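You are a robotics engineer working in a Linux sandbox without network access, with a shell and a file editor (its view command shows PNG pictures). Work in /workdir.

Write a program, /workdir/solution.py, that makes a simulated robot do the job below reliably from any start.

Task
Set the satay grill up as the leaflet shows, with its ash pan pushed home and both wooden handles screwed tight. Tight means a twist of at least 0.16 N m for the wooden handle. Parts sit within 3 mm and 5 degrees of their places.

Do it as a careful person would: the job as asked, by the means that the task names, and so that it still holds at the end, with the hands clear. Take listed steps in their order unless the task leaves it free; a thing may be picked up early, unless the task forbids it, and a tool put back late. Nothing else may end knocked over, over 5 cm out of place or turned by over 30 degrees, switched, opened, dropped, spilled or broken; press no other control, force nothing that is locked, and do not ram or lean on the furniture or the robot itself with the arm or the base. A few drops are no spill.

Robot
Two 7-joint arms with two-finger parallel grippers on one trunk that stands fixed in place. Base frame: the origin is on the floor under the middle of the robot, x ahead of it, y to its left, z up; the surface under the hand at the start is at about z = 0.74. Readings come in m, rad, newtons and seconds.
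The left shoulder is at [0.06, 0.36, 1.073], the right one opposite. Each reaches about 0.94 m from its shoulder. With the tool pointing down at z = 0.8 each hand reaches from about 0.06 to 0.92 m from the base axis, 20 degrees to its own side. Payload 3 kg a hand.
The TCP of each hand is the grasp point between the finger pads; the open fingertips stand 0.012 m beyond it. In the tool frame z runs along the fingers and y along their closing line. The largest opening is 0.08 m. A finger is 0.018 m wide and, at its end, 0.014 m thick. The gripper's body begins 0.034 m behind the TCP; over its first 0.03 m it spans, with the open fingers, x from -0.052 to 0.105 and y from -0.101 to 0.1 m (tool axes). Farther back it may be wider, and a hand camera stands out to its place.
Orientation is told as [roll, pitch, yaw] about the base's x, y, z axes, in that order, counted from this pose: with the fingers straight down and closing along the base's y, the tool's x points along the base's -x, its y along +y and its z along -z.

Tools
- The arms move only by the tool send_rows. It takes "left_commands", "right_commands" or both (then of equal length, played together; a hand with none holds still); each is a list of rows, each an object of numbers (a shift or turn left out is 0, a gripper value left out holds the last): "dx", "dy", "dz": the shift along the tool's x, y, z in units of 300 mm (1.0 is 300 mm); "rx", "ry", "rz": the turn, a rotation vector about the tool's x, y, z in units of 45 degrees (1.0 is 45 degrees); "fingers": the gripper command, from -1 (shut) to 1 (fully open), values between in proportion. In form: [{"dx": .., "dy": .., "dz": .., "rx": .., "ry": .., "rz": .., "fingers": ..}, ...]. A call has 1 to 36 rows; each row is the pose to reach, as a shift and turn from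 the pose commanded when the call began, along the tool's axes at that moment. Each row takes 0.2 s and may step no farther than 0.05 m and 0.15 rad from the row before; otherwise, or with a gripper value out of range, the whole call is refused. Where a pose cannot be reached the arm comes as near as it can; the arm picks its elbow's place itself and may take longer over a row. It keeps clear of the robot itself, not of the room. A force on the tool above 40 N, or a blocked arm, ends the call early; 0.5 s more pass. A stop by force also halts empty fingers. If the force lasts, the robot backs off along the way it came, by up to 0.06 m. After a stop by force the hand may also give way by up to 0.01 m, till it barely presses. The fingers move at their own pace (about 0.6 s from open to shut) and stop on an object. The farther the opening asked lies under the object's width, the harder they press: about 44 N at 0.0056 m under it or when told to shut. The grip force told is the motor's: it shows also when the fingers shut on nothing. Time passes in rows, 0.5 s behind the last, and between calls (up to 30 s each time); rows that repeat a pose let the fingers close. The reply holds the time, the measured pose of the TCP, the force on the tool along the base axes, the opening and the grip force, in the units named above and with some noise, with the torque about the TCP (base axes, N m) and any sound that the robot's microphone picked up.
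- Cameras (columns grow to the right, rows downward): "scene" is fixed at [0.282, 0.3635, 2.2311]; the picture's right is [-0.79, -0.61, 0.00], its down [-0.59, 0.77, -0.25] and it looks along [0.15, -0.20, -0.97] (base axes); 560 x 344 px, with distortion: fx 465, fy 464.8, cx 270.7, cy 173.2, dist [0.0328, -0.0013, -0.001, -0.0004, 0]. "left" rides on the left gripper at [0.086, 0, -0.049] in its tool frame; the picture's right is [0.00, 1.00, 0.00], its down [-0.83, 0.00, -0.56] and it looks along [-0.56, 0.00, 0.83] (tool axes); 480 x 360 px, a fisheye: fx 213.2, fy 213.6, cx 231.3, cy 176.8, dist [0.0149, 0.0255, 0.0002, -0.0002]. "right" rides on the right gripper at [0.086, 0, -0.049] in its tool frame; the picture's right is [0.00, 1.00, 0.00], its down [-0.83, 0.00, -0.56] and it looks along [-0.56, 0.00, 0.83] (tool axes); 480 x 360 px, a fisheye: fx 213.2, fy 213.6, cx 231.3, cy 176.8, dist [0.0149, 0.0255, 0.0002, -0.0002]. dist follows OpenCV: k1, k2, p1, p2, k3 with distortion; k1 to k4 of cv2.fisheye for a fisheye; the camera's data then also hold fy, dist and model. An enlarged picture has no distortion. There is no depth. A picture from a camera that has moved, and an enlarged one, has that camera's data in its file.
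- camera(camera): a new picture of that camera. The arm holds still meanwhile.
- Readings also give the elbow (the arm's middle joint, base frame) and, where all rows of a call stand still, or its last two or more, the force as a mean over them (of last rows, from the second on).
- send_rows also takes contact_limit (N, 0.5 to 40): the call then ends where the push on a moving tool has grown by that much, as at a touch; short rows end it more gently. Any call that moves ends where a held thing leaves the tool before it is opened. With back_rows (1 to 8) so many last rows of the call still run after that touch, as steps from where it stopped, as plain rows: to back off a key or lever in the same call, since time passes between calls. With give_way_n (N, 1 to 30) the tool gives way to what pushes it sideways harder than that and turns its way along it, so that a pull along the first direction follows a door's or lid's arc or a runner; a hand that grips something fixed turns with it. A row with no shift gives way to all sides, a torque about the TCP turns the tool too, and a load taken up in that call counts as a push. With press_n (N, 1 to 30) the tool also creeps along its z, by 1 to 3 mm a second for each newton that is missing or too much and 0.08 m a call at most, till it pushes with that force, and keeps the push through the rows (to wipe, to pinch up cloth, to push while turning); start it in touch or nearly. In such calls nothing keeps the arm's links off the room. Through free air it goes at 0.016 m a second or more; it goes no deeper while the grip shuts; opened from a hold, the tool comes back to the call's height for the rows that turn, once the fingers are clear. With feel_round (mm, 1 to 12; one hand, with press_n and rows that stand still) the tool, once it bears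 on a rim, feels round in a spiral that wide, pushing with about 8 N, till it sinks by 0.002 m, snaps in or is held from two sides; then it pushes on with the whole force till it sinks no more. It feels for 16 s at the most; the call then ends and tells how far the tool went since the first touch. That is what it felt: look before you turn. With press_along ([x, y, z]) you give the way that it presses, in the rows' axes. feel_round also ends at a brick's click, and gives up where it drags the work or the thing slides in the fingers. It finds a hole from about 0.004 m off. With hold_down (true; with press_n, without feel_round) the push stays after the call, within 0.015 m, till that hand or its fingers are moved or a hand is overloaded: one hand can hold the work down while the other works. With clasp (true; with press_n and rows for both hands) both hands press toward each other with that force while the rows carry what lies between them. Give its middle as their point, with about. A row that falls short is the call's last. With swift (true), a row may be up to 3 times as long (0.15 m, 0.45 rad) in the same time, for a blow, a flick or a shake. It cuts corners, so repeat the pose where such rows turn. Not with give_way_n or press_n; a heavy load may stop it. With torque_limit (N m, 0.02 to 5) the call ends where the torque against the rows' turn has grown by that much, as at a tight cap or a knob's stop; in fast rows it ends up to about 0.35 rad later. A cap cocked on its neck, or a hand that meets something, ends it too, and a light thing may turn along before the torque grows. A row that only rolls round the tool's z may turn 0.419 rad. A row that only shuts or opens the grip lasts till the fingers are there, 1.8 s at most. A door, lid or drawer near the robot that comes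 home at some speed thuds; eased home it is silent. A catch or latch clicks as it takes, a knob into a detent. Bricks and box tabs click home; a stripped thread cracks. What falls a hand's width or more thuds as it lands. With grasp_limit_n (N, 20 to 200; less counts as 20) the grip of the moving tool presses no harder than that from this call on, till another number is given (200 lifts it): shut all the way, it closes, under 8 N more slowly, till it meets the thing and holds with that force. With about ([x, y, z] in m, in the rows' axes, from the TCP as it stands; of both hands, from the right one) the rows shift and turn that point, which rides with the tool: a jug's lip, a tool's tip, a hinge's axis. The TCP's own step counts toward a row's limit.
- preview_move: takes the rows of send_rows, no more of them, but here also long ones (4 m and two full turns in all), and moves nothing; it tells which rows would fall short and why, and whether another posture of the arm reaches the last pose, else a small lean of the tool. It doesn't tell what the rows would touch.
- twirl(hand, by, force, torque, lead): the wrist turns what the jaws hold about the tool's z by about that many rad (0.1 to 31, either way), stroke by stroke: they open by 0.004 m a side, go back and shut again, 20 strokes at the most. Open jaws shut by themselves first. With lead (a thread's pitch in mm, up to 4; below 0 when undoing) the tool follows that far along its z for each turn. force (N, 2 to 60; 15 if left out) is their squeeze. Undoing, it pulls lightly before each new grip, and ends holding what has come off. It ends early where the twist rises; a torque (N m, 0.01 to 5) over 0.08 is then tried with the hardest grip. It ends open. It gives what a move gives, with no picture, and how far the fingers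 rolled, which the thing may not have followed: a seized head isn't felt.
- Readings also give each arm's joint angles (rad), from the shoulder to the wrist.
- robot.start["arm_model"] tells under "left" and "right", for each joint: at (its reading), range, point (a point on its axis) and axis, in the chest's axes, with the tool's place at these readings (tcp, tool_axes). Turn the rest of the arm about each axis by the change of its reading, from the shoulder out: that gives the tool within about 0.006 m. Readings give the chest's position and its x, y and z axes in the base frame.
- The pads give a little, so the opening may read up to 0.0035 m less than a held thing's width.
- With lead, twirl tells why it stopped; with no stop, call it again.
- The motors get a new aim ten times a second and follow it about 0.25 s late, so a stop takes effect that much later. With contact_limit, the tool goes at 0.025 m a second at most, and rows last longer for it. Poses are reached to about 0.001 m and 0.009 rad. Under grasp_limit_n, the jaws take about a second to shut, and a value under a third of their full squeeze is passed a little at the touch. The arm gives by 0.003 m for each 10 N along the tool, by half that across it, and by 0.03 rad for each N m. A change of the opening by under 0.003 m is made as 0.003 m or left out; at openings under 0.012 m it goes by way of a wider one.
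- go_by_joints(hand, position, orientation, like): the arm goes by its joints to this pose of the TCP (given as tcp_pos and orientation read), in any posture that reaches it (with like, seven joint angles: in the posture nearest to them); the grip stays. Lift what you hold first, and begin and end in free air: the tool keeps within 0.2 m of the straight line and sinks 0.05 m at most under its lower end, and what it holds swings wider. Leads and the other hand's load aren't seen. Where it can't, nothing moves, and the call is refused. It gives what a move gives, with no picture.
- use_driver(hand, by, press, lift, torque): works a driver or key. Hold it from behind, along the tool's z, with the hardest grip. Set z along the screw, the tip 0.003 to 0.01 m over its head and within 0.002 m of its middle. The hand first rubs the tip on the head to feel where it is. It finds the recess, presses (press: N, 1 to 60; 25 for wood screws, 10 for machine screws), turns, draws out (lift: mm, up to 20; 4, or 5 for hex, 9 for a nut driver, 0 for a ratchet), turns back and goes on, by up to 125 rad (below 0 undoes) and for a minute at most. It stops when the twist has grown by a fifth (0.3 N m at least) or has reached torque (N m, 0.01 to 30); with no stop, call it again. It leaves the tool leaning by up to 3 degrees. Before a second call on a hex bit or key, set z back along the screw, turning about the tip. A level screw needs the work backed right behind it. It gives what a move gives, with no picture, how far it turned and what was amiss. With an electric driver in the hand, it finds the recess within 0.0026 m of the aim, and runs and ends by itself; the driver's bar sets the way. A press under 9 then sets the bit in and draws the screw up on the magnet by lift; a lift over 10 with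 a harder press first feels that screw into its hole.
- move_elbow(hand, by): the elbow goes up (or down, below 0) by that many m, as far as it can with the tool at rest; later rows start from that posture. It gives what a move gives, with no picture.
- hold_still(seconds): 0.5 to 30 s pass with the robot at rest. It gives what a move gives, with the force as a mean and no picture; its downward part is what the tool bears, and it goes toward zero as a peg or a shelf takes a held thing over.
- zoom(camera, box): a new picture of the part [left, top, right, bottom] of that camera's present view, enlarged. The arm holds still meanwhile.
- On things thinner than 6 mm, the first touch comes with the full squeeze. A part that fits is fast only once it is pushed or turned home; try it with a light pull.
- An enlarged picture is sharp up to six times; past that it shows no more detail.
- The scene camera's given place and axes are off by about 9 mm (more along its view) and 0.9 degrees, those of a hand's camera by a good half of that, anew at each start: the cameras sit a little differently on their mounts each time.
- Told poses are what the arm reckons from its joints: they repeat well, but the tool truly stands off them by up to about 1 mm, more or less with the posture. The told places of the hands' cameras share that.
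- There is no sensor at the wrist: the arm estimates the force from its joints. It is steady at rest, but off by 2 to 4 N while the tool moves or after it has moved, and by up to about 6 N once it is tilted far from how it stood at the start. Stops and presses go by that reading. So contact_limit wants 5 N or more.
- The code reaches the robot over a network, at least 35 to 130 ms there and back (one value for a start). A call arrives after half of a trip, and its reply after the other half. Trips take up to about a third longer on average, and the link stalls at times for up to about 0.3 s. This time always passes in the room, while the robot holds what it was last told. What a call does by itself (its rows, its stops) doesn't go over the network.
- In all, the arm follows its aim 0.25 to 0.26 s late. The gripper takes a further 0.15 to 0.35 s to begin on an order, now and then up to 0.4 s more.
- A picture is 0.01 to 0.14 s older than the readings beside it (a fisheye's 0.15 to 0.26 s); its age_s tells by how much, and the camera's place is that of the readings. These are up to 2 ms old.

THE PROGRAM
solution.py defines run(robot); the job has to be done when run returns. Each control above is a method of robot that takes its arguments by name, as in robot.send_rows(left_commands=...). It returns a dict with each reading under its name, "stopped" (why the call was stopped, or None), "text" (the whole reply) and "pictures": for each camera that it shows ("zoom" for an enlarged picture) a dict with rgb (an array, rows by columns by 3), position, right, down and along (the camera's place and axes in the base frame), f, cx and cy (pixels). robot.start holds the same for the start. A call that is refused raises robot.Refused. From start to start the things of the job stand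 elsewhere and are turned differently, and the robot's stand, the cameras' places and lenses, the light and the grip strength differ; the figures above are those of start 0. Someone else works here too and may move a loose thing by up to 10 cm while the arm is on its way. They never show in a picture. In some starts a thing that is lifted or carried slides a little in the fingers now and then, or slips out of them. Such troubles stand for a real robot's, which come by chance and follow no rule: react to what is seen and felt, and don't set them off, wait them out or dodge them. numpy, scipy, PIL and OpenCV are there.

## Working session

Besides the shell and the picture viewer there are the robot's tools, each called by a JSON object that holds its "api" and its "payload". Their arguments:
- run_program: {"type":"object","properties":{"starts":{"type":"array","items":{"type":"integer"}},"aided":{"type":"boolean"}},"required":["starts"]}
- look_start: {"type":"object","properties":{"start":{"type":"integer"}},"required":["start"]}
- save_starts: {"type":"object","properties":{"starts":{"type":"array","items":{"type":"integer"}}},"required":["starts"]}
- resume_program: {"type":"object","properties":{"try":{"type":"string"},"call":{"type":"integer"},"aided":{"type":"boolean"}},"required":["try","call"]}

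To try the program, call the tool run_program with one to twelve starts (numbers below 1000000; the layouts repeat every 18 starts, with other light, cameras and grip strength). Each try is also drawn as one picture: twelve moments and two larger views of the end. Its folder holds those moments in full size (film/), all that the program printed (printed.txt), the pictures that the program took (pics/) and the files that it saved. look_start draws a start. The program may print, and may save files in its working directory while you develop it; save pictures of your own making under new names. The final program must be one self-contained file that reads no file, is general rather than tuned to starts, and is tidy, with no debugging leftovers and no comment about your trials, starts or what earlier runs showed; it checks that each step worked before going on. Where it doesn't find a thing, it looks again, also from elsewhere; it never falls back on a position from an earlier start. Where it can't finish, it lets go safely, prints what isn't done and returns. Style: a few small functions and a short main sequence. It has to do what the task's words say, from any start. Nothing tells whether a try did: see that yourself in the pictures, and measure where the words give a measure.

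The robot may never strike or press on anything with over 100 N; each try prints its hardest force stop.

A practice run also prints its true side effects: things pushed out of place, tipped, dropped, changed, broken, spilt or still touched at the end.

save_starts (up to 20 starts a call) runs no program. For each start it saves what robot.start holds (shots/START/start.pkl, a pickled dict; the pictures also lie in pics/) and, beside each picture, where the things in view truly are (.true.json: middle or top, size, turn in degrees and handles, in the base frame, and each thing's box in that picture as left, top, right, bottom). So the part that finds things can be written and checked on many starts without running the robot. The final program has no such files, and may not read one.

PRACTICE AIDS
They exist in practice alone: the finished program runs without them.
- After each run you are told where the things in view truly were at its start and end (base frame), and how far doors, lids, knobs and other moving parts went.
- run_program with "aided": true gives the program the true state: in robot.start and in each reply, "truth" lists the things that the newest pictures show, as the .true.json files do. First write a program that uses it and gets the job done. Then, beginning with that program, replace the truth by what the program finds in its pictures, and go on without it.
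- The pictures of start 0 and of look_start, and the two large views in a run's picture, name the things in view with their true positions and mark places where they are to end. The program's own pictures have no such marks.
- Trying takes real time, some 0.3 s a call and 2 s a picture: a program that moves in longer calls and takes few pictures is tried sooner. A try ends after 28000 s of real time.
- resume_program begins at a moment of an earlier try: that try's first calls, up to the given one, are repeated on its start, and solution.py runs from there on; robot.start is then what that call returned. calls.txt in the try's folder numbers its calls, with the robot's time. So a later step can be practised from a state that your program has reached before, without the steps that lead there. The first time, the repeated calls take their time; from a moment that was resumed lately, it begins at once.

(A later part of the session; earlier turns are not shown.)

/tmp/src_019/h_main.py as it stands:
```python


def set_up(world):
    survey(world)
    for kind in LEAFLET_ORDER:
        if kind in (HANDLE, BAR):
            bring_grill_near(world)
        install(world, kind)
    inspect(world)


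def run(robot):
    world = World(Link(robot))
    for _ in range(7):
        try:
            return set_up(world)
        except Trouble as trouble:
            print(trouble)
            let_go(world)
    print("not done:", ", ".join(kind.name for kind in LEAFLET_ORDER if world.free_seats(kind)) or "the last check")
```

```bash
cd /workdir; cat src/h_main.py; cat src/f_planning.py
```

```text
def set_up(world):
    take_stock(world, look_round(world))
    for kinds in (LEAFLET_ORDER[:4], LEAFLET_ORDER[4:]):
        if any(map(world.free_seats, kinds)) and not world.strays():
            bring_grill_near(world, kinds)
        for kind in kinds:
            install(world, kind)
    inspect(world)


def run(robot):
    world = World(Link(robot))
    for _ in range(14):
        try:
            return set_up(world)
        except Trouble as trouble:
            print(trouble)
            let_go(world)
    print("not done:", ", ".join(kind.name for kind in LEAFLET_ORDER if world.free_seats(kind)) or "the last check")


# ---------------------------------------------------------------- planning

HOVER = shift(z=0.06)
RELAY_COST = 5


def raised(pose, height):
    return shift(z=max(0, height - pose[2, 3])) @ pose


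def before(tools, distance):
    """The poses from which open fingers come down to the tool's poses without sweeping sideways."""
    across, along, poses = tools[..., :3, 1], tools[..., :3, 2], tools.copy()
    poses[..., :3, 3] += distance * unit((0, 0, 1) - across[..., 2:] * (across + across[..., 2:] * along))
    return poses


def misgivings(arm, tools):
    """What speaks against poses near those at which a step went wrong."""
    return 2 * sum(abs(tools - pose).max((-1, -2)) < 0.08 for pose in arm.mishaps)


def find_way(arm, start, target, relief, cloud, other, lowest=0.06):
    """The lowest way for the hand and its load that keeps clear of all and of the other arm."""
    if relief.crowding(cloud, target) == np.inf:
        return None
    for height, long_way in product(TABLE + np.arange(lowest, 0.32, 0.025), (False, True)):
        a, b = raised(start, height), raised(target, height)
        across = [a, *sweep(a, b, long_way)]
        if relief.crowding(cloud, [a, b]).max() > 0.3:
            continue
        path = [*straight(start, a), *across, b, *straight(b, target)]
        posture = arm.posture(path)
        smooth, ease = abs(np.diff(posture.joints, axis=0)).max() < 0.6, posture.ease(relief)
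        if (smooth and ease.min() >= min(0, ease[0]) and apart(posture.balls, other).min() > 0.025
                and relief.crowding(cloud, across).max() <= 0.3):
            return path
    return None


@dataclass
class Move:
    """One hand takes a thing from one pose to another, which may be its seat."""
    thing: Thing
    arm: Arm
    grasp: Grasp
    start: np.ndarray
    end: np.ndarray
    seat: np.ndarray = None


@dataclass
class Stroke:
    """One hand draws a thing along the table to the end pose, with the tool at these poses."""
    thing: Thing
    arm: Arm
    tools: np.ndarray
    end: np.ndarray
    seat = None


class World:
    """What is known of the table, and what the arms can do there."""

    def __init__(self, link):
        self.link, self.arms = link, [Arm(link, "left", 1), Arm(link, "right", -1)]
        self.things, self.heaps, self.top = [], np.zeros(CELLS.shape[:2]), None
        self.fallen = []    # the things that slipped, each at the pose where it left the fingers
        self.variations = cycle([(0, 0.03, 0), (-0.03, 0.07, 0), (-0.02, -0.01, 0.02)])

    def all(self, kind):
        return [thing for thing in self.things if thing.kind is kind]

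    @property
    def grill(self):
        return self.all(GRILL)[0]

    def loose(self, kind):
        return [thing for thing in self.all(kind) if thing.seat is None]

    def free_seats(self, kind):
        taken = [thing.seat for thing in self.all(kind)]
        return [seat for seat in kind.seats if not any(seat is other for other in taken)]

    def hints(self, kind):
        """The poses round which to seek a thing of that kind."""
        return ([thing.pose for thing in self.loose(kind) + self.fallen if thing.kind is kind]
                + [self.grill.pose @ seat for seat in self.free_seats(kind)])

    def whole_grill(self):
        return [thing for thing in self.things if thing.kind is GRILL or thing.seat is not None]

    def strays(self):
        """The loose things that lie in the grill, on it or against it."""
        floors = Relief(self.whole_grill(), 0 * self.heaps).floors[0]
        clouds = {thing: apply(thing.pose, thing.kind.shape.cloud) for kind in LEAFLET_ORDER for thing in self.loose(kind)}
        return [thing for thing, cloud in clouds.items() if (values_at(floors, cloud[cloud[:, 2] > TABLE + 0.05], MM) > 30).any()]

    def put_grill(self, pose):
        change = pose @ inv(self.grill.pose)
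        for thing in self.whole_grill():
            thing.pose = change @ thing.pose

    def others(self, *things):
        return [thing for thing in self.things if thing not in things]

    def blocks(self, thing):
        """What may hide a thing from a camera."""
        loads = {arm.load: arm.pose @ arm.held for arm in self.arms if arm.load}
        bodies = [(other.kind.shape, loads.get(other, other.pose)) for other in self.others(thing)]
        return bodies + [(arm.hand, arm.pose) for arm in self.arms]

    def relief(self, *without):
        return Relief(self.others(*without), self.heaps)

    def other_arm(self, arm):
        return self.arms[arm is self.arms[0]]

    def strain(self, arm, tools, relief):
        """How much speaks against each pose for the arm; without end where it is out of reach."""
        posture = arm.posture(tools)
        ease = posture.ease(relief)
        fine = (ease > 0.1) & (apart(posture.balls, self.other_arm(arm).parked_balls) > 0.03)
        return np.where(fine, 3 * (1 - ease) ** 2 + posture.span ** 2 + misgivings(arm, tools), np.inf)

    def holds(self, kind, poses, relief, approach=HOVER, taking=False):
        """What speaks against holding a thing, by arm, pose, spin and grasp."""
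        if len(poses) > 60:
            return in_batches(lambda some: self.holds(kind, some, relief, approach, taking), poses, axis=1)
        total = np.full((2, len(poses), len(kind.spins), len(kind.grasps)), np.inf)
        for grasp, costs in zip(kind.grasps, np.moveaxis(total, -1, 0)):
            hand, tools = hand_shape(grasp.opening), np.array(poses)[:, None] @ kind.spins @ (grasp.taking if taking else grasp.pose)
            stages = np.array([tools, before(tools, 0.06) if taking else approach @ tools])
            corners = apply(stages, np.vstack(hand.solids))
            worth = (corners[..., 2] > TABLE + (values_at(self.heaps, corners) + 3) * MM).all((0, -1)) & (tools[..., 2, 2] < 0.1)
            for arm, cost in zip(self.arms, costs):
                cost[worth] = self.strain(arm, stages[:, worth], relief).max(0)
            worth = np.isfinite(costs).any(0)
            costs[:, worth] += grasp.cost + relief.crowding(hand.cloud, tools[worth])
        return total

    def seat_holds(self, kind, seat, relief):
        entry = self.grill.pose @ place(*kind.entry) @ inv(self.grill.pose)
        costs = self.holds(kind, [self.grill.pose @ seat], relief, entry)
        return np.where([grasp.fitting for grasp in kind.grasps], costs, np.inf)

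    def supports(self, cloud, poses):
        return values_at(cv2.erode(self.top, disc(5)), apply(poses, cloud[::10])).all(1)

    def spots(self, kind, relief):
        """Free places where a thing can be put down for a while."""
        turned = [turn(z=yaw * DEG) @ rest for rest in kind.rests for yaw in range(0, kind.period_on(rest), 30)]
        poses = np.array([shift(x, y, TABLE) @ pose for x in np.arange(0.4, 0.85, 0.05)
                          for y in np.arange(-0.5, 0.6, 0.05) for pose in turned]).reshape(-1, 4, 4)
        poses = poses[self.supports(kind.shape.cloud, poses)]
        return list(poses[relief.crowding(kind.shape.cloud, poses, 4 * MM) == 0])

    def workable(self, thing, relief, starts, ends, poses, seats):
        """The best pair of holds between which there is a way, as a move with its cost."""
        kind, best = thing.kind, np.argsort((starts.min(2, keepdims=True) + ends).min((0, 2, 3)))[:40]
        total = starts[:, :, :, None, :] + ends[:, best, None, :, :]
        order = np.argsort(total, axis=None)[:40]
        for a, p, first, last, g in zip(*np.unravel_index(order[np.isfinite(total.flat[order])], total.shape)):
            arm, grasp = self.arms[a], kind.grasps[g]
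            move = Move(thing, arm, grasp, thing.pose @ kind.spins[first], poses[best[p]] @ kind.spins[last], seats[best[p]])
            cloud = np.vstack([hand_shape(round(grasp.width)).cloud, apply(inv(grasp.pose), kind.shape.cloud)])
            if find_way(arm, HOVER @ move.start @ grasp.pose, self.entry(move) @ grasp.pose, relief, cloud,
                        self.other_arm(arm).parked_balls):
                return total[a, p, first, last, g], move
        return np.inf, None

    def entry(self, move):
        """The pose from which the thing goes straight to the move's end."""
        if move.seat is None:
            return shift(z=0.03) @ move.end
        return self.grill.pose @ place(*move.thing.kind.entry) @ inv(self.grill.pose) @ move.end

    def next_move(self, thing):
        """The move that takes a thing to a seat, or else to a spot on its way there."""
        kind, relief, seats = thing.kind, self.relief(thing), self.free_seats(thing.kind)
        starts = self.holds(kind, [thing.pose], relief, taking=True)
        ends = np.concatenate([self.seat_holds(kind, seat, relief) for seat in seats], 1)
        direct = self.workable(thing, relief, starts, ends, [self.grill.pose @ seat for seat in seats], seats)
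        if direct[0] < 2 * RELAY_COST or not np.isfinite(starts).any():
            return direct
        spots = self.spots(kind, relief) + [self.grill.pose @ RING] * (kind is HANDLE and bool(self.free_seats(POT)))
        if not spots:
            return direct
        stops, onward = self.holds(kind, spots, relief), ends.min((1, 2), keepdims=True)
        for _ in range(2):
            rest = (stops + onward).min((0, 2, 3), keepdims=True) + RELAY_COST
            onward = np.minimum(onward, (stops + rest).min((1, 2), keepdims=True))
        detour = norm(np.array(spots)[:, :2, 3] - self.grill.pose[:2, 3], axis=1)[:, None, None]
        relayed = self.workable(thing, relief, starts, stops + rest + detour, spots, [None] * len(spots))
        return min(direct, relayed, key=lambda found: found[0])

    def move_away(self, things, coming):
        """A move that takes the first thing that can be moved out of the way of what is coming."""
        points = np.vstack([apply(other.pose, other.kind.shape.cloud[::10]) for other in coming])
        for thing in things:
            kind, now, later = thing.kind, self.relief(thing), Relief(self.others(thing) + coming, self.heaps)
            if spots := [spot for spot in self.spots(kind, now) if gap(spot, thing.pose)[0] > 0.04]:
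                room = cdist(np.array(spots)[:, :3, 3], points).min(1) - kind.shape.radius
                ends = self.holds(kind, spots, later) + 30 * (0.1 - room).clip(0)[:, None, None]
                starts = self.holds(kind, [thing.pose], now, taking=True)
                if move := self.workable(thing, now, starts, ends, spots, [None] * len(spots))[1]:
                    return move
        return None

    def plan_move(self, kind):
        """The best move toward a seat for a thing of that kind, or else one that makes room for it."""
        strays = self.strays()
        if strays and strays[0].kind is not kind and (move := self.move_away(strays, [self.grill])):
            return move
        things = [thing for thing in strays if thing.kind is kind] or self.loose(kind)
        if move := min(map(self.next_move, things), key=lambda found: found[0])[1]:
            return move
        stuck = things[0]
        if as_handled(stuck) is not stuck and (stroke := plan_slide(self, stuck)):
            return stroke
        coming = [stuck] + [Thing(kind, self.grill.pose @ place(*kind.entry) @ seat) for seat in self.free_seats(kind)]
        room = apply(np.array([thing.pose for thing in coming]), kind.shape.cloud).reshape(-1, 3)
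        gaps = {other: cdist(apply(other.pose, other.kind.shape.cloud[::5]), room).min()
                for later in LEAFLET_ORDER for other in self.loose(later) if other is not stuck}
        return self.move_away(sorted((other for other in gaps if gaps[other] < 0.1), key=gaps.get), coming)


# ---------------------------------------------------------------- planning to slide the shield

PRESSES = FLAT_SHIELD.spins[:, None] @ [grasp.pose for grasp in FLAT_SHIELD.grasps]


def as_handled(thing):
    """A shield that lies on the table is too wide to grip; the open fingertips press on it instead."""
    if thing.kind is SHIELD and thing.middle[2] < TABLE + 0.02:
        return Thing(FLAT_SHIELD, flat(*thing.middle[:2], TABLE, yaw_of(thing.pose)))
    return thing


def press_costs(world, poses, relief):
    """What speaks against pressing on the flat shield, where the table bears it: by arm, pose, spin and grasp."""
    tools = poses[:, None, None] @ PRESSES
    borne = values_at(world.top, apply(tools, FINGERTIPS.sketch[::10])).all(-1)
    return np.where(borne, world.holds(FLAT_SHIELD, poses, relief), np.inf)


def plan_stroke(world, shield, end, relief):
    """The stroke that draws the flat shield straight to a place, if there is one. It may rub along what it touches at first."""
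    start = max(as_handled(shield).pose @ FLAT_SHIELD.spins, key=lambda pose: pose[:2, 0] @ end[:2, 0])
    path = np.array([start, *straight(start, end, 0.015, 0.06)])
    overlaps = (values_at(relief.floors[0], apply(path, FLAT_SHIELD.shape.cloud), MM) > 3).sum(1)
    if gap(start, end)[1] > 0.65 or (overlaps > 2 * np.minimum.accumulate(overlaps)).any():
        return None
    costs = press_costs(world, path, relief).max(1)
    arm, spin, grasp = np.unravel_index(costs.argmin(), costs.shape)
    return Stroke(shield, world.arms[arm], path @ PRESSES[spin, grasp], end @ SHIELD.rests[0]) if costs.min() < np.inf else None


def plan_slide(world, shield):
    """The next stroke on the flat shield's way to jut out over the table's front edge, where a finger gets under it."""
    relief, edge = world.relief(shield), CELLS[world.top.argmax(0), range(CELLS.shape[1])][world.top.any(0)]
    poses = np.array([flat(x + inward, y, TABLE, yaw * DEG) for inward in np.arange(0.028, 0.45, 0.04)
                      for x, y in edge[25:-25:13] for yaw in range(0, 180, 15)])
    poses = poses[relief.crowding(FLAT_SHIELD.shape.cloud[::5], poses, 4 * MM) <= 1]
    poses = np.array([as_handled(shield).pose, *poses[press_costs(world, poses, relief).min((0, 2, 3)) < np.inf]])
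    seat = world.seat_holds(SHIELD, SHIELD.seats[0], relief).min((1, 2), keepdims=True)
    finish = np.r_[np.inf, (world.holds(SHIELD, poses[1:] @ SHIELD.rests[0], relief, taking=True) + seat).min((0, 2, 3))]
    marks = np.c_[poses[:, :2, 3], 0.2 * poses[:, :1, 0] * poses[:, :2, 0]]
    steps = cdist(marks, marks)
    steps *= steps < np.c_[[0.12] + [0.07] * (len(poses) - 1)]
    for _ in range(40):
        costs, previous = dijkstra(steps, indices=0, return_predecessors=True)
        stop = np.argmin(10 * costs + finish)
        while stop:
            if stroke := plan_stroke(world, shield, poses[stop], relief):
                return stroke
            steps[0, stop], stop = 0, previous[stop]
    return None


# ---------------------------------------------------------------- planning to carry the grill

# Grips come in sets for opposite walls and, last, for the two handles; either hand may take either set of a pair.
GRIPS = [[Grasp(side * x, side * y, 100 + abs(tilt) / 10, 3, yaw, tilt, cost=abs(tilt) / 30) for yaw in yaws for tilt in (0, -30, 30)]
         for x, y, yaws in [(138.5, 0, (90, -90))] + [(x, y, (0, 180)) for x in (70, 90) for y in (-50.5, 50.5)] for side in (1, -1)]
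GRIPS += [[Grasp(side * 197, 0, 116, 32, yaw, cost=2, play=14) for yaw in range(30, 360, 60)] for side in (1, -1)]
GRIP_POSES = np.array([[grip.pose for grip in grips] for grips in GRIPS])
CARRY_COST, UNWORKABLE = 6, 40


@dataclass
class Carry:
    """Both hands take the grill with these grips and carry it through these poses."""
    grips: list
    path: np.ndarray


def two_hand_costs(world, poses, relief):
    """What speaks against holding the grill: by pose, and by pair of sets, left grip and right grip."""
    hand, own = hand_shape(14).cloud, Relief(world.whole_grill(), 0 * world.heaps)
    fixed = np.array([[grip.cost + own.crowding(hand_shape(grip.opening).cloud, world.grill.pose @ grip.pose)[0]
                       for grip in grips] for grips in GRIPS])
    if world.free_seats(HANDLE):
        fixed[-2:] = np.inf
    opposite = np.arange(len(GRIPS)) ^ 1
    postures, costs = [], []
    for arm, walls in zip(world.arms, (slice(None), opposite)):
        tools = poses[:, None, None] @ GRIP_POSES[walls]
        postures.append(arm.posture(tools))
        ease = postures[-1].ease(relief)
        cost = np.where(ease > 0.15, 3 * (1 - ease) ** 2 + fixed[walls] + misgivings(arm, tools), np.inf)
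        cost[np.isfinite(cost)] += relief.crowding(hand[::2], tools[np.isfinite(cost)])
        costs.append(cost)
    (left, right), total = postures, costs[0][..., None] + costs[1][..., None, :]
    pose, wall, a, b = fine = np.nonzero(np.isfinite(total))
    ones, others = left.balls[pose, wall, a], right.balls[pose, wall, b]
    room = np.minimum(apart(ones, others), apart(ones[:, BULKY], others[:, BULKY]) - 0.03)
    total[fine] += np.where(room > 0.03, 60 * (0.06 - room).clip(0), np.inf)
    return total.reshape(len(poses), -1)


def plan_carry(world, start, end, relief):
    """The easiest carry between two poses, if there is one."""
    steps = np.array([start, *straight(start, end, 0.012, 0.05)])
    cloud = np.vstack([apply(inv(world.grill.pose) @ thing.pose, thing.kind.shape.cloud) for thing in world.whole_grill()])
    for lift in (0.015, 0.035, 0.06):
        path = shift(z=lift) @ steps
        if relief.crowding(cloud, path).max() <= 1:
            costs = two_hand_costs(world, np.array([start, *path[::3], end]), relief).max(0)
            wall, a, b = np.unravel_index(costs.argmin(), (len(GRIPS), 6, 6))
            return Carry([GRIPS[wall][a], GRIPS[wall ^ 1][b]], path) if costs.min() < np.inf else None
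    return None


def free_grill_poses(world, yaws, step, relief):
    poses = np.array([flat(x, y, TABLE, yaw * DEG) for x in np.arange(0.5, 0.8, step)
                      for y in np.arange(-0.1, 0.26, step) for yaw in yaws])
    cloud = GRILL.shape.cloud
    poses = poses[world.supports(cloud[cloud[:, 2] < 0.03], poses)]
    return poses[relief.crowding(cloud, poses, 4 * MM) <= 1]


def seat_costs(world, poses, kind, seat, relief):
    """For each pose of the grill: what speaks against fitting a thing there, with a plain grasp."""
    tools = np.array([seat @ spin @ grasp.pose for spin in kind.spins for grasp in kind.grasps if not grasp.cost])
    slack = np.max([arm.posture(poses[:, None] @ tools).slack for arm in world.arms], (0, 2))
    crowding = relief.crowding(kind.shape.cloud[::3], poses @ place(*kind.entry) @ seat)
    return (np.where(slack > 0.2, 3 * (1 - slack) ** 2, np.inf) + crowding).clip(max=UNWORKABLE)


def pick_costs(world, poses, thing, relief, grill):
    """For each pose of the grill: what speaks against picking a loose thing up."""
    kind, into = thing.kind, world.grill.pose @ inv(poses)
    costs, best = world.holds(kind, [thing.pose], relief, taking=True)[:, 0], np.full(len(poses), 1.0 * UNWORKABLE)
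    for hold in zip(*np.unravel_index(np.argsort(costs, axis=None)[:np.isfinite(costs).sum()], costs.shape)):
        arm, spin, grasp = world.arms[hold[0]], kind.spins[hold[1]], kind.grasps[hold[2]]
        tool, hand = thing.pose @ spin @ grasp.taking, hand_shape(grasp.opening).cloud
        low = hand[apply(tool, hand)[:, 2] < TABLE + 0.16][::2]
        worse = (best > costs[hold]) & (arm.posture(tool).ease(grill, into) > 0.15)
        best[worse] = np.minimum(best[worse], costs[hold] + grill.crowding(low, into[worse] @ tool))
    return best + UNWORKABLE * (grill.crowding(kind.shape.cloud[::3], into @ thing.pose, 4 * MM) > 1)


def awkwardness(world, poses):
    """For each pose of the grill: what speaks against the free seats, and against each loose thing."""
    seats, picks = np.zeros(len(poses)), {}
    for rank, kind in enumerate(LEAFLET_ORDER):
        fitted = [Thing(other, world.grill.pose @ seat)
                  for other in LEAFLET_ORDER[:rank + (len(kind.seats) > 1)] for seat in world.free_seats(other)]
        grill = Relief(world.whole_grill() + fitted, 0 * world.heaps)
        later = Relief([thing for other in LEAFLET_ORDER[rank + 1:] for thing in world.loose(other)], world.heaps)
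        seats += sum(seat_costs(world, poses, kind, seat, later) for seat in world.free_seats(kind))
        picks.update({thing: pick_costs(world, poses, as_handled(thing), later, grill) for thing in world.loose(kind)})
    return seats, picks


def grill_plans(world):
    """Places for the grill, the most promising first: the carries that lead there, and the things that it would hem in."""
    here, relief = world.grill.pose, world.relief(*world.whole_grill())
    ends = np.array([here, *free_grill_poses(world, (-100, -90, -80), 0.015, relief)])
    poses = np.array([*ends, *free_grill_poses(world, (-15, 0, 15, 90, 165, 180, 195), 0.03, relief)])
    seats, picks = awkwardness(world, ends)
    finish = seats + 5 * UNWORKABLE * (ends[:, 1, 0] > -0.8)
    finish += sum(cost * (1 + (cost[0] >= UNWORKABLE) / 2) for cost in picks.values())
    holds = in_batches(lambda some: two_hand_costs(world, some, relief), poses, 150)
    legs = np.array([(hold + holds).min(1) for hold in holds]) / 2 + CARRY_COST
    legs += 10 * norm(poses[:, None, :2, 3] - poses[:, :2, 3], axis=2)
    legs[poses[:, :2, 0] @ poses[:, :2, 0].T < -0.3] = np.inf
    for _ in range(50):
        costs, previous = dijkstra(np.where(np.isfinite(legs), legs, 0), indices=0, return_predecessors=True)
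        stop = last = np.argmin(costs[:len(ends)] + finish)
        if costs[last] + finish[last] == np.inf:
            return
        carries = []
        while stop and (carry := plan_carry(world, poses[previous[stop]], poses[stop], relief)):
            carries.insert(0, carry)
            stop = previous[stop]
        if stop:
            legs[previous[stop], stop] = np.inf
            continue
        yield carries, [thing for thing, cost in picks.items() if cost[last] >= UNWORKABLE > cost[0]]
        finish[abs(ends - ends[last]).max((1, 2)) < 0.02] = np.inf
    yield [], []


def pretend(move):
    move.thing.pose, move.thing.seat = move.end, move.seat
    return move


def rehearse(world, kinds, carries, hemmed_in):
    """Plays a plan through in thought. Gives how many of the kinds it leaves undone, and the moves that clear its way."""
    saved = [(thing.pose, thing.seat) for thing in world.things]
    way = [Thing(GRILL, pose) for carry in carries for pose in carry.path[::-3]]
    clearing = [pretend(move) for thing in hemmed_in if (move := world.move_away([thing], way))]
    if carries:
        world.put_grill(on_table(carries[-1].path[-1]))
    for _ in range(20):
        undone = [kind for kind in kinds if world.free_seats(kind)]
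        if not (undone and (move := world.plan_move(undone[0]))):
            break
        pretend(move)
    for thing, state in zip(world.things, saved):
        thing.pose, thing.seat = state
    return len(undone), clearing


def plan_grill(world, kinds):
    """The moves and carries after which things of these kinds can all be fitted, or else the most of them."""
    plans = []
    for carries, hemmed_in in islice(grill_plans(world), 10):
        plans.append((*rehearse(world, kinds, carries, hemmed_in), carries))
        if not plans[-1][0]:
            break
    return min(plans, key=lambda plan: plan[0])[1:]
```

```bash
cd /workdir; cat src/e_arms.py; cat src/b_shapes.py; cat dev/log.py; cat tools/sub.py
```

```text
# ---------------------------------------------------------------- arms

SHOULDER = np.array([0.06, 0.36, 1.073])
UPPER_ARM, FOREARM, WRIST_OFFSET, WRIST_TO_TCP = 0.3266, 0.3928, 0.088, 0.207
HAND_BALLS = np.array([(0, -60, -70), (0, 60, -70), (60, 0, -70), (0, 0, -140), (0, 0, -200), (0, 0, -260)]) * MM
BALL_RADIUS = 0.058
BULKY = [4, 5, 6, 11, 12]   # the balls round the wrist


def angle_about(axis, a, b):
    return np.arctan2(dot(np.cross(a, b), axis), dot(a, b))


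class Posture:
    """About how an arm stands at each of many tool poses, with its elbow on top: its joints,
    balls that cover it, and its slack (under 0: out of reach; 1: at ease)."""

    def __init__(self, side, tools):
        shoulder, along, up = SHOULDER * (1, side, 1), tools[..., :3, 2], np.array([0, 0, 1])
        wrist = flange = tools[..., :3, 3] - WRIST_TO_TCP * along - shoulder
        for _ in range(5):
            span, ahead = norm(wrist, axis=-1, keepdims=True), unit(wrist * (1, 1, 0))
            rise = np.arcsin(wrist[..., 2:] / span)
            at_shoulder, at_wrist = (np.arccos(np.clip((a * a + span * span - b * b) / (2 * a * span), -1, 1))
                                     for a, b in ((UPPER_ARM, FOREARM), (FOREARM, UPPER_ARM)))
            pitch, across = rise - at_wrist - 0.212, np.cross(up, ahead)
            forearm = np.cos(pitch) * ahead + np.sin(pitch) * up
            hinge = np.cross(forearm, along) + 0.8 * (across - dot(across, along) * along)
            out = np.cross(along, unit(hinge))
            wrist = flange - WRIST_OFFSET * out
        roll, bend = angle_about(forearm, across, hinge), angle_about(unit(hinge), forearm, along)
        twist = (side * angle_about(-along, out, -tools[..., :3, 0]) + 1.25 * PI) % (2 * PI) - PI
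        self.joints = np.concatenate([
            -side * np.arctan2(ahead[..., 1:2], ahead[..., :1]), 1.315 - rise - at_shoulder, 0 * span,
            0.467 + at_shoulder + at_wrist, -side * roll, bend, twist - PI / 4], -1)
        self.slack = np.concatenate([
            (0.706 - span) / 0.03, (2.2 - abs(roll)) / 0.6, (bend + 0.45) / 0.3, (2.75 - abs(twist)) / 0.5,
            (norm(hinge, axis=-1, keepdims=True) - 0.3) / 0.3, (dot(wrist, ahead) - 0.17) / 0.05], -1).min(-1).clip(max=1)
        elbow = UPPER_ARM * (np.cos(rise + at_shoulder) * ahead + np.sin(rise + at_shoulder) * up)
        links = np.stack([shoulder + elbow + t * (wrist - elbow) for t in np.linspace(0, 1, 7)], -2)
        self.span = span[..., 0]
        self.balls = np.concatenate([links, apply(tools, HAND_BALLS)], -2)
        self.wrist = links[..., -1:, :] + 0.07 * np.stack([-forearm, 0 * wrist, unit(hinge), -unit(hinge)], -2)

    def ease(self, relief, moved=np.eye(4)):
        """The slack, or less where the wrist or the end of the forearm comes down near something."""
        points = apply(moved, self.wrist)[..., None, :] + BALL_RADIUS * unit(box((-2, 0, 2), (-2, 0, 2), (-1, -3)))
        room = (points[..., 2] - TABLE - values_at(relief.floors[-1], points, MM) * MM).min((-1, -2))
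        return np.minimum(self.slack, room / 0.03)


def apart(balls, others):
    """How far one arm stays from the other."""
    squares = dot(balls, balls) + dot(others, others).swapaxes(-1, -2) - 2 * balls @ others.swapaxes(-1, -2)
    return np.sqrt(abs(squares.min((-1, -2)))) - 2 * BALL_RADIUS


def straight(a, b, step=0.035, swing=0.11):
    distance, angle = gap(a, b)
    return between(a, b, int(max(distance / step, angle / swing)) + 1)


def sweep(a, b, long_way=False):
    """Poses on the straight way from a to b that turn about the vertical and lean evenly."""
    ends = []
    for pose in (a, b):
        w, x, y, z = Rotation.from_matrix((pose @ DOWN)[:3, :3]).as_quat(scalar_first=True)
        yaw = 2 * np.arctan2(z, w)
        ends.append(np.r_[pose[:3, 3], yaw, twist_of(turn(z=-yaw) @ pose @ DOWN)[3:5]])
    change = ends[1] - ends[0]
    change[3] = (change[3] + PI) % (2 * PI) - PI
    change[3] -= long_way * np.sign(change[3]) * 2 * PI
    count = int(max(norm(change[:3]) / 0.035, norm(change[3:]) / 0.11)) + 1
    steps = (ends[0] + change * i / count for i in range(1, count + 1))
    return [flat(*step[:4]) @ turn(*step[4:]) @ DOWN for step in steps]


def row(move):
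    twist = twist_of(move) / ([0.3] * 3 + [PI / 4] * 3)
    return dict(zip(("dx", "dy", "dz", "rx", "ry", "rz"), map(float, twist)))


class Link:
    """The robot's controls, with its newest readings."""

    def __init__(self, robot):
        self.robot, self.readings = robot, dict(robot.start)

    def call(self, control, **arguments):
        try:
            reply = getattr(self.robot, control)(**arguments)
        except self.robot.Refused as refusal:
            raise Trouble(f"the robot refused {control}: {refusal}") from None
        self.readings.update(reply)
        return reply

    def drive(self, paths, opening=None, **options):
        """Leads each arm through its poses. Tells why the move was stopped, if it was."""
        fingers = {} if opening is None else {"fingers": opening / 0.04 - 1}
        paths = {arm: [*path, path[-1]] for arm, path in paths.items()}
        for first in range(0, max(map(len, paths.values())), 36):
            commands = {f"{arm.name}_commands": [row(inv(arm.pose) @ pose) | fingers for pose in path[first:first + 36]]
                        for arm, path in paths.items()}
            stopped = self.call("send_rows", **commands, **options)["stopped"]
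            if stopped:
                return stopped
        return None


class Arm:
    """One arm with its gripper and its camera."""

    def __init__(self, link, name, side):
        self.link, self.name, self.side = link, name, side
        self.parked = flat(0.48, 0.03 + side * 0.6, 1.04, -side * 1.15) @ DOWN @ turn(y=-0.35)
        self.parked_balls = self.posture(self.parked).balls
        self.picture = link.readings["pictures"][name]
        self.mount, self.mount_error = inv(self.pose) @ camera_pose(self.picture), np.eye(4)
        self.table_tint = None
        self.load = None        # the thing between the fingers
        self.held = None        # ... its pose in the tool's frame
        self.taken_at = None    # ... and where it was picked up
        self.mishaps = []       # the poses at which a step went wrong

    def reading(self, key):
        return self.link.readings[f"{self.name}_{key}"]

    @property
    def pose(self):
        pose = shift(*self.reading("tcp_pos"))
        pose[:3, :3] = Rotation.from_euler("xyz", self.reading("orientation")).as_matrix()
        return pose @ DOWN

    @property
    def hand(self):
        return hand_shape(2 * round(self.reading("opening") / (2 * MM)))

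    @property
    def cloud(self):
        """Points on the hand and on its load, in the tool's frame."""
        load = [apply(self.held, self.load.kind.shape.cloud)] if self.load else []
        return np.vstack([self.hand.cloud, *load])

    @property
    def balls(self):
        return self.posture(self.pose).balls

    def posture(self, tools):
        return Posture(self.side, np.asarray(tools))

    def look(self):
        return View(self.link.call("camera", camera=self.name)["pictures"][self.name], self)

    def zoom(self, points):
        """An enlarged picture of the points."""
        pixels = project(self.picture, apply(inv(self.pose @ self.mount), points))
        middle, half = (pixels.min(0) + pixels.max(0)) / 2, np.clip(np.ptp(pixels, axis=0).max() / 2, 40, 170)
        middle = middle.clip(half, np.array(self.picture["rgb"].shape[1::-1]) - half)
        frame = [round(edge) for edge in (*middle - half, *middle + half)]
        return View(self.link.call("zoom", camera=self.name, box=frame)["pictures"]["zoom"], self)

    def follow(self, path, opening=None, **options):
        stopped = self.link.drive({self: path}, opening, **options)
        distance, angle = gap(self.pose, path[-1])
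        if stopped or distance > 0.012 or angle > 0.06:
            raise Trouble(f"the {self.name} hand did not get where it was sent ({stopped})")

    def settle(self, target):
        """Goes straight to a near pose and takes out what is left of the error."""
        for _ in range(3):
            self.follow(straight(self.pose, target, 0.015), contact_limit=15)
            distance, angle = gap(self.pose, target)
            if distance < 0.6 * MM and angle < 0.35 * DEG:
                return

    def feel(self, target, within):
        """Goes slowly toward a pose till it is there or touches; tells whether it came within that many mm.
        The force reading is rough, so it tries twice. Without a touch, a stretched arm may lag a little more."""
        for _ in range(2):
            touched = self.link.drive({self: straight(self.pose, target, 0.004)}, contact_limit=10)
            if gap(self.pose, target)[0] < (within if touched else within + 2) * MM:
                return True
        return False

    def lift_elbow(self):
        if self.balls[0, 2] - self.reading("elbow")[2] > 0.025:
            self.link.call("move_elbow", hand=self.name, by=0.2)

    def untwist(self):
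        """Brings the joints back, if the shoulder has turned over. The hand has to be in free air."""
        joints = self.posture(self.pose).joints
        if abs(joints - self.reading("joint angles")).max() > 1.5:
            self.link.call("go_by_joints", hand=self.name, position=self.reading("tcp_pos"),
                           orientation=self.reading("orientation"), like=joints.tolist())

    def grip(self, opening):
        self.link.call("send_rows", **{f"{self.name}_commands": [{"fingers": opening / 0.04 - 1}]})

    def close_on(self, grasp):
        """Shuts the fingers; tells whether they hold something of the grasp's width."""
        self.grip(0)
        return max(0.6, grasp.width - 6) < self.reading("opening") / MM < grasp.width + 3


# ---------------------------------------------------------------- the parts and the hand

DOWN = turn(y=PI)


def place(x, y, z, yaw=0):
    return flat(x * MM, y * MM, z * MM, yaw * DEG)


class Grasp:
    """The tool's pose in a thing's frame, in mm and degrees: fingers down and closing along y,
    then turned by the yaw, tilted so that the hand's camera rises, and rolled. The thing is that wide
    between the fingers. With a lean they come askew, and the thing rights itself in their grip.
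    A grasp that is not for fitting only serves to put the thing elsewhere."""

    def __init__(self, x, y, z, width, yaw=0, tilt=0, lean=0, cost=0.0, play=9, roll=0, fitting=True):
        self.pose = place(x, y, z, yaw) @ DOWN @ turn(y=tilt * DEG) @ turn(x=roll * DEG)
        self.taking = turn(x=lean * DEG) @ self.pose
        self.width, self.opening, self.cost, self.fitting = width, max(round(width) + play, 14), cost, fitting


@dataclass(eq=False)
class Kind:
    """A kind of thing. Lengths are in mm and angles in degrees."""
    name: str
    shape: Shape
    colour: str                 # the stuff that it shows from all sides
    height: float               # ... at this height over the table
    rests: tuple = (shift(),)   # how it may rest on the table
    spin: int = 360             # after how much of a turn about its own z it is the same; 30 or less: round
    roll: int = 360             # ... and about its own x
    grasps: tuple = ()
    seats: tuple = ()           # its places in the grill's frame
    entry: tuple = (0, 0, 25)   # from where it goes straight into its place

    def turned(self, *rotation):
        return shift(*self.shape.middle) @ turn(*rotation) @ shift(*-self.shape.middle)

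    @property
    def spins(self):
        """The turns that make no difference to where it is gripped."""
        flips = [shift()] + [self.turned(PI)] * (self.roll == 180)
        return np.array([flip @ turn(z=angle * DEG) for flip in flips for angle in range(0, 360, self.spin)])

    def period_on(self, rest):
        """After how much of a turn on the table it looks the same, resting like that."""
        if abs(rest[2, 2]) < 0.9:
            return 180 if self.roll == 180 else 360
        return self.spin if self.spin > 30 else 1

    def upright(self, pose):
        """Of the poses that look the same, the one with y most level and z highest."""
        axis, step = ((0, 0, DEG), 1) if self.spin <= 30 else ((DEG, 0, 0), self.roll)
        same = [pose @ self.turned(*np.multiply(axis, angle)) for angle in range(0, 360, step)]
        return max(same, key=lambda other: other[2, 2] - abs(other[2, 1]))


def tooth(a, b):
    return prism((137, 140), [(a, 105), (a, 113), (a + 3, 117), (b - 3, 117), (b, 113), (b, 105)])


# x runs along the grill, y from the ash pan's slot to the clips of the wind shield.
GRILL = Kind("grill", Shape([
    box((-140, 140), (-52, 52), (30.3, 33.5)),
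    box((-137, 137), (49, 52), (33.5, 105)),
    box((-92, 92), (-52, -49), (56.3, 105)),
    *mirrored(
        box((92, 137), (-52, -49), (33.5, 105)),
        box((137, 140), (-52, 52), (33.5, 105)),
        tooth(-52, -36), tooth(-24, 24), tooth(36, 52),
        box((92, 95), (-49, 49), (33.5, 60.7)),
        box((129.5, 137), (-49, 49), (57, 60.7)),
        box((140, 212), (-14, 14), (76.5, 80)),
        lathe((4, 80), (4, 92.8), (3, 94), sides=range(0, 32, 2)) + (197, 0, 0),
        box((118, 136), (37, 50.7), (0, 30.3)),
        box((118, 136), (-50.7, -37), (0, 30.3)),
        box((108, 130), (52, 60.4), (73, 76)),
        box((127.5, 130), (52, 58), (76, 100)),
        prism((108, 130), [(58, 76), (60.4, 76), (60.4, 106), (58, 100)])),
    box((118, 140), (-60, -52), (54.2, 57.4)),
    lathe((31.1, 54.2), (31.1, 57.4)) + (138, -88, 0),
    *(wall + (138, -88, 0) for wall in tube((27, 57.4), (28.3, 72), (31.1, 72), (31.1, 57.4)))]),
    "metal", 75)
RING = place(138, -88, 57.4)
HANDLE = Kind(
    "wooden handle", Shape([lathe((12, 0), (12, 18)), lathe((12, 18), (16, 24), (16, 46), (12.7, 52))], 2),
    "wood", 16, rests=(place(-26.5, 0, 16) @ turn(y=PI / 2), shift()), spin=30,
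    grasps=[Grasp(0, 0, 38, 32)]
    + [Grasp(3 * side, 0, 35, 32, 0, side * tilt, cost=tilt / 200, fitting=False)
       for side in (-1, 1) for tilt in (60, 75, 90, 105, 120)]
    + [Grasp(0, 5 * side, 26, 52, cost=2, roll=side * 90, fitting=False) for side in (-1, 1)],
    seats=[place(x, 0, 80) for x in (197, -197)], entry=(0, 0, 24))
PAN = Kind(
    "ash pan", Shape([box((-97.8, 97.8), (-2.5, 0), (0, 24.5)), box((-14, 14), (-28.2, -2.5), (2.5, 22)),
                      box((-88.2, 88.2), (0, 93.5), (0, 2.5)), *mirrored(box((85.7, 88.2), (2.5, 91), (2.5, 17))),
                      *(box((-88.2, 88.2), (y, y + 2.5), (2.5, 17)) for y in (0, 91))]),
    "metal", 14, grasps=[Grasp(0, -19, 19, 28, 90, -28), Grasp(0, -19, 19, 28, -90, 28)],
    seats=[place(0, -52, 33.5)], entry=(0, -106, 3))
GRATE = Kind(
    "fire grate", Shape([box((-134, 134), (-46.5, 46.5), (0, 3)), box((-4, 4), (-23.2, 23.2), (3, 33.2)),
                         *mirrored(*(box((25, 117), (y - 1.5, y + 1.5), (3, 11.3)) for y in (18, -18)))]),
    "dark", 4, spin=180, grasps=[Grasp(0, 0, 23, 8, 90), Grasp(0, 0, 25, 8, 90, 15, cost=1)],
    seats=[place(0, 0, 61.2)], entry=(0, 0, 65))
LOG = Kind(
    "charcoal log", Shape([prism((-50, 50), [(-9.8, 0), (9.8, 0), (19.6, 17), (9.8, 34), (-9.8, 34), (-19.6, 17)])], 3),
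    "dark", 17, spin=180, roll=60,
    grasps=[Grasp(x, 0, 24.5, 39, 0, tilt, cost=(abs(x) + abs(tilt)) / 30, play=6)
            for x in (-20, 0, 20) for tilt in (-15, 0, 15)],
    seats=[place(x, 0, 64.8) for x in (71, -71)], entry=(0, 0, 52))
BAR = Kind(
    "skewer bar", Shape([box((-144.5, 144.5), (-4.8, 4.8), (4, 13.6)), *mirrored(box((144.5, 153), (-8.8, 8.8), (0, 17.6)))]),
    "metal", 11, spin=180, roll=90,
    grasps=[Grasp(x, 0, 19.5 + abs(tilt) / 8 + abs(lean) / 20, 10, 0, tilt, lean,
                  cost=(x / 45) ** 2 + (abs(tilt) + 2 * abs(lean)) / 12, fitting=abs(x) < 90)
            for x in (-90, -50, -25, 0, 25, 50, 90) for tilt in (-20, 0, 20) for lean in (-10, 0, 10)],
    seats=[place(0, y, 101.2) for y in (30, -30)], entry=(0, 0, 24))
BAR_END = Shape([box((-152.6, -144), (-8.8, 8.8), (17.4, 17.6))], 1)
SHIELD = Kind(
    "wind shield", Shape([box((-125, 125), (-1.8, 1.8), (0, 80))]), "metal", 3,
    rests=(place(0, 40, 1.8) @ turn(x=PI / 2),), spin=180, roll=180,
    grasps=[Grasp(x, 0, 70, 3.6, 0, tilt, cost=(x / 40) ** 2 + abs(tilt) / 40)
            for x in (-50, -25, 0, 25, 50) for tilt in (-20, 0, 20)]
    + [Grasp(x, 0, 70, 3.6, 0, tilt, lean, cost=(x / 40) ** 2 + 1, play=76)
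       for x in (-70, -55, 55, 70) for tilt in (-20, 0, 20) for lean in (-22, 22)],
    seats=[place(0, 55, 76)], entry=(0, 1.8, 40))
FLAT_SHIELD = Kind(
    "wind shield", Shape([box((-125, 125), (-40, 40), (0, 3.6))]), "metal", 3, spin=180,
    grasps=[Grasp(x, 0, 15.6 + abs(tilt) / 9, 71, yaw, tilt, cost=(x + abs(tilt)) / 30)
            for x in (30, 65) for yaw in (90, -90) for tilt in (-25, 0, 25)])
POT = Kind(
    "basting pot", Shape([lathe((26, 0), (26, 43)), *tube((23.5, 43), (23.5, 48), (26, 48), (26, 43))]),
    "blue", 32, rests=(shift(), place(-24, 0, 26) @ turn(y=PI / 2)), spin=15,
    grasps=[Grasp(0, 0, 35, 52, 0, tilt, cost=abs(tilt) / 40) for tilt in (-20, 0, 20)]
    + [Grasp(0, 0, 29, 52, 0, side * tilt, cost=3) for side in (-1, 1) for tilt in (30, 45, 60, 90, 120)], seats=[RING])
MOUTH = place(0, 0, 48)
LID = Kind(
    "pot lid", Shape([lathe((19, 0), (21, 7)), lathe((26.3, 7), (26.3, 10)), lathe((7.9, 10), (7.9, 28), (6, 30))], 3),
    "blue", 9, spin=15,
    grasps=[Grasp(0, 0, 25 + abs(tilt) / 8, 16, 0, tilt, cost=abs(tilt) / 20) for tilt in (-20, 0, 20)]
    + [Grasp(side * 9, 0, 20, 16, 0, side * 90, cost=3) for side in (-1, 1)],
    seats=[RING @ place(0, 0, 41)], entry=(0, 0, 18))
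BLOCK = Kind("slotted block", Shape(mirrored(box((-80, 80), (3.5, 22), (0, 25)), signs=(1, -1, 1))), "wood", 15, spin=180)
LEAFLET_ORDER = [HANDLE, PAN, GRATE, LOG, BAR, SHIELD, POT, LID]
FINGERTIPS = Shape(mirrored(prism((40.5, 49.4), [(9.1, -5.6), (9.1, 9.3), (-9.1, 12.8), (-9.1, -5.6)])[:, [1, 0, 2]],
                            signs=(1, -1, 1)), 2)


@cache
def hand_shape(opening):
    """The hand in the tool's frame, for an opening in whole millimetres."""
    y = opening / 2
    finger = [box((-9.5, 9.5), (y, y + 15), (-7, 12)),
              np.vstack([box((-9.5, 9.5), (y + 8, y + 15), (-7,)), box((-11, 11), (y + 15, y + 26), (-23, -34))])]
    return Shape([
        *mirrored(*finger, signs=(1, -1, 1)),
        np.vstack([box((-20, 20), (-101, 101), (-34,)), box((-32, 32), (-104, 104), (-125,))]),
        box((-55, -28), (-18, 18), (-83, -44)),
        prism((-17, 17), [(25, -85), (25, -98), (92, -84), (110, -69), (95, -45)])[:, [1, 0, 2]],
        lathe((50, -100), (50, -300), sides=range(0, 32, 4))], 8)


# ======== development logging (not part of the final program)
import pickle, time, traceback, os
_log = open('log.txt', 'w'); _state = dict(calls=0, truth=[], t=0, world=None)
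def log(*a):
    print('[%d %.0fs]' % (_state['calls'], _state['t']), *a, file=_log, flush=True)
def _r(v, n=1): return np.round(np.asarray(v, float), n).tolist()
def true_pose(t):
    n=t['name'].split()[-1]; P=flat(*t['centre'][:2],t['foot_top_z'][0],t['yaw']*DEG)
    if n=='grill': return n,GRILL,P@shift(y=0.0295)
    if n=='pan': return n,PAN,P@shift(y=-0.033)
    if n=='handle': return n,HANDLE,(flat(*t['centre'],t['yaw']*DEG)@turn(y=-PI/2) if t['tilt']>45 else flat(*t['centre'],0))@shift(z=-0.0265)
    if n=='block': return n,BLOCK,P@turn(z=PI/2)
    return n,dict(grate=GRATE,log=LOG,bar=BAR,shield=SHIELD,pot=POT,lid=LID).get(n),P
def _versus(shape, pose):
    c = apply(pose, shape.middle)[0]; best = None
    for t in _state['truth']:
        n, K, P = true_pose(t)
        if K is not None and K.shape is shape:
            tc = apply(P, shape.middle)[0] if K is GRILL else np.array(t['centre'])
            if best is None or norm(c - tc) < norm(best[0]): best = (c - tc, t)
    return '' if best is None else 'err %s tilt %s/%.1f yaw %s/%.1f' % (_r(best[0] / MM), best[1]['tilt'], np.arccos(np.clip(pose[2, 2], -1, 1)) / DEG, best[1]['yaw'], yaw_of(pose) / DEG)
_call = Link.call
def call(self, control, **kw):
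    _state['calls'] += 1
    r = _call(self, control, **kw)
    _state['t'] = r.get('t', _state['t'])
    if r.get('truth') and control in ('camera', 'zoom'):
        _state['truth'] = r['truth']; _state.setdefault('truths', {})[_state['calls']] = r['truth']
    extra = [l for l in r['text'].split('\n') if l and not l.startswith(('left_', 'right_', 't:', 'chest', 'truth', 'stopped', 'hardest', 'stops so')) and 'joints allow' not in l and control not in ('camera', 'zoom')]
    opts = {k: v for k, v in kw.items() if 'commands' not in k}
    if control == 'go_by_joints': opts = dict(before=_state.get(kw['hand']), after=r[kw['hand'] + '_joint angles']); extra.append('UNTWIST')
    for h in ('left', 'right'): _state[h] = r.get(h + '_joint angles', _state.get(h))
    if 'short by' in r['text']: extra.append(str([_state['left'], _state['right']]))
    if r.get('stopped') or extra:
        hands = [h for h in ('left', 'right') if h + '_commands' in kw or kw.get('hand') == h]
        log('  ', control, opts, (r.get('stopped') or '')[:90], ' / '.join(extra)[:400], [(_r(r[h + '_contact_force']), r[h + '_opening']) for h in hands])
    return r
Link.call = call
_fit_pose = fit_pose
_names = {id(k.shape): k.name for k in LEAFLET_ORDER + [GRILL, BLOCK]}
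def fit_pose(shape, pose, views, axes, spread, blocks=(), **kw):
    p, q = _fit_pose(shape, pose, views, axes, spread, blocks, **kw)
    if len(views) < 4:
        import sys
        f = sys._getframe(1); who = f.f_code.co_name if f.f_code.co_name != 'fit_resting' else f.f_back.f_code.co_name
        if who == 'fit_freely': who = f.f_back.f_code.co_name + ('' if spread[0] < 3 else '_wide')
        if who == '<genexpr>': who = 'refit_load' if spread[0] < 2 else 'wide'
        if who == 'fit_grill': who = 'own' if 'dist' in views[0].picture else 'side'
        log('   fit', who, _names[id(shape)], 'q %.2f' % q, 'chg', _r(twist_of(inv(axes) @ p @ inv(pose) @ axes) / MM_AND_DEG), _versus(shape, p))
        _state.setdefault('fits', []).append((_state['calls'], _names[id(shape)], pose, p, axes, spread, [v.pose for v in views], [v.hand[1] for v in views], [(_names.get(id(b), None) or round(2000 * abs(b.solids[0][:, 1]).min()), P) for b, P in blocks]))
    return p, q
def dump(world):
    pickle.dump(dict(things=[(t.kind.name, t.pose, None if t.seat is None else [i for i, s in enumerate(t.kind.seats) if s is t.seat][0]) for t in world.things],
                     heaps=world.heaps.astype(np.int16), top=world.top, arms=[(a.mount_error, a.table_tint) for a in world.arms]), open('state%03d.pkl' % _state['calls'], 'wb'))
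def restore(world, path):
    d = pickle.load(open(path, 'rb')); K = {k.name: k for k in LEAFLET_ORDER + [GRILL, BLOCK]}
    world.things = [Thing(K[n], p, None if s is None else K[n].seats[s]) for n, p, s in d['things']]; world.heaps = d['heaps'].astype(float); world.top = d['top']
    for a, (m, t) in zip(world.arms, d['arms']): a.mount_error, a.table_tint = m, t
def _wrap(name):
    f = globals().get(name)
    if f is None: return
    def g(*a, **k):
        w = a[0] if isinstance(a[0], World) else None; t0 = time.process_time()
        if name == 'look_round' and RESUME and not _state.get('resumed'):
            _state['resumed'] = True; restore(w, '/workdir/runs/%s/state%03d.pkl' % RESUME[:2]); _state['calls'] = RESUME[1]
            if len(RESUME) < 3: return None
        if name == 'look_round' and w.things: dump(w)
        if name == 'take_stock' and a[1] is None: return
        if name == 'pick':
            dump(w); m = a[1]; k_ = m.thing.kind
            log('PICK', k_.name, m.arm.name, 'grasp', [i for i, x in enumerate(k_.grasps) if x is m.grasp], 'from', _r(m.start[:3, 3], 3), 'to', _r(m.end[:3, 3], 3), 'seat' if m.seat is not None else 'spot', 'dq', [_r(x.reading('joint angles') - x.posture(x.pose).joints)[:3:2] for x in w.arms])
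        else: log(name.upper(), *[x.kind.name if isinstance(x, Thing) else x.name for x in a if isinstance(x, (Thing, Kind, Arm))])
        try: r = f(*a, **k)
        except Trouble as e:
            log('TROUBLE in', name, e); raise
        if name == 'take_stock':
            log('  found', ' '.join(t.kind.name.split()[-1] + '*' * (t.seat is not None) for t in w.things), [_r(twist_of(x.mount_error) / MM_AND_DEG) for x in w.arms], 'cpu %.0f' % (time.process_time() - t0)); dump(w)
        return r
    globals()[name] = g
for _n in ('look_round', 'take_stock', 'install', 'pick', 'put_aside', 'fit_in', 'carry_grill', 'slide', 'let_go', 'screw_tight', 'push_home', 'feel_onto_stud', 'inspect', 'look_along'): _wrap(_n)
_anywhere = Overview.find_anywhere
def find_anywhere(self, kind, hints):
    n = len(self.known); _anywhere(self, kind, hints); t = self.known[-1]
    if n == len(self.known): return log('  anywhere', kind.name, 'NOT FOUND')
    _state['truth'] = list({(x['name'], tuple(x['centre'])): x for c, T in _state.get('truths', {}).items() if c > _state['calls'] - 22 for x in T}.values())
    log('  anywhere', kind.name, 'at', _r(t.middle, 3), 'in grill', _r(apply(inv(self.known[0].pose), t.middle)[0] / MM, 0), _versus(*t.body))
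Overview.find_anywhere = find_anywhere
_run = run
def run(robot):
    import socket; log('START', time.strftime('%H:%M:%S'), socket.gethostname(), os.cpu_count(), os.getcwd())
    try: _run(robot)
    except Exception:
        log(traceback.format_exc()); print(traceback.format_exc()[-150:])
    pickle.dump(_state.get('fits'), open('fits.pkl', 'wb')); pickle.dump(_state.get('truths'), open('truths.pkl', 'wb')); log('END', time.strftime('%H:%M:%S'), 'cpu %.0f' % time.process_time())
_link_init = Link.__init__
def _init(self, robot):
    _link_init(self, robot)
    if RESUME:
        self.readings.update(robot.hold_still(seconds=0.5))
        self.readings['pictures'] = {n: robot.camera(camera=n)['pictures'][n] for n in ('left', 'right')}
Link.__init__ = _init
def sub(p,a,b):
    import glob
    p=glob.glob('/workdir/src/'+p[0]+'_*')[0]; s=open(p).read(); assert s.count(a)==1,(p,a,s.count(a)); open(p,'w').write(s.replace(a,b))
def cut(p,a,b,new):
    """replaces from a up to (not including) b"""
    import glob
    p=glob.glob('/workdir/src/'+p[0]+'_*')[0]; s=open(p).read(); assert s.count(a)==1,(p,a,s.count(a)); i=s.index(a); j=s.index(b,i+1) if b else len(s); open(p,'w').write(s[:i]+new+s[j:])
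```

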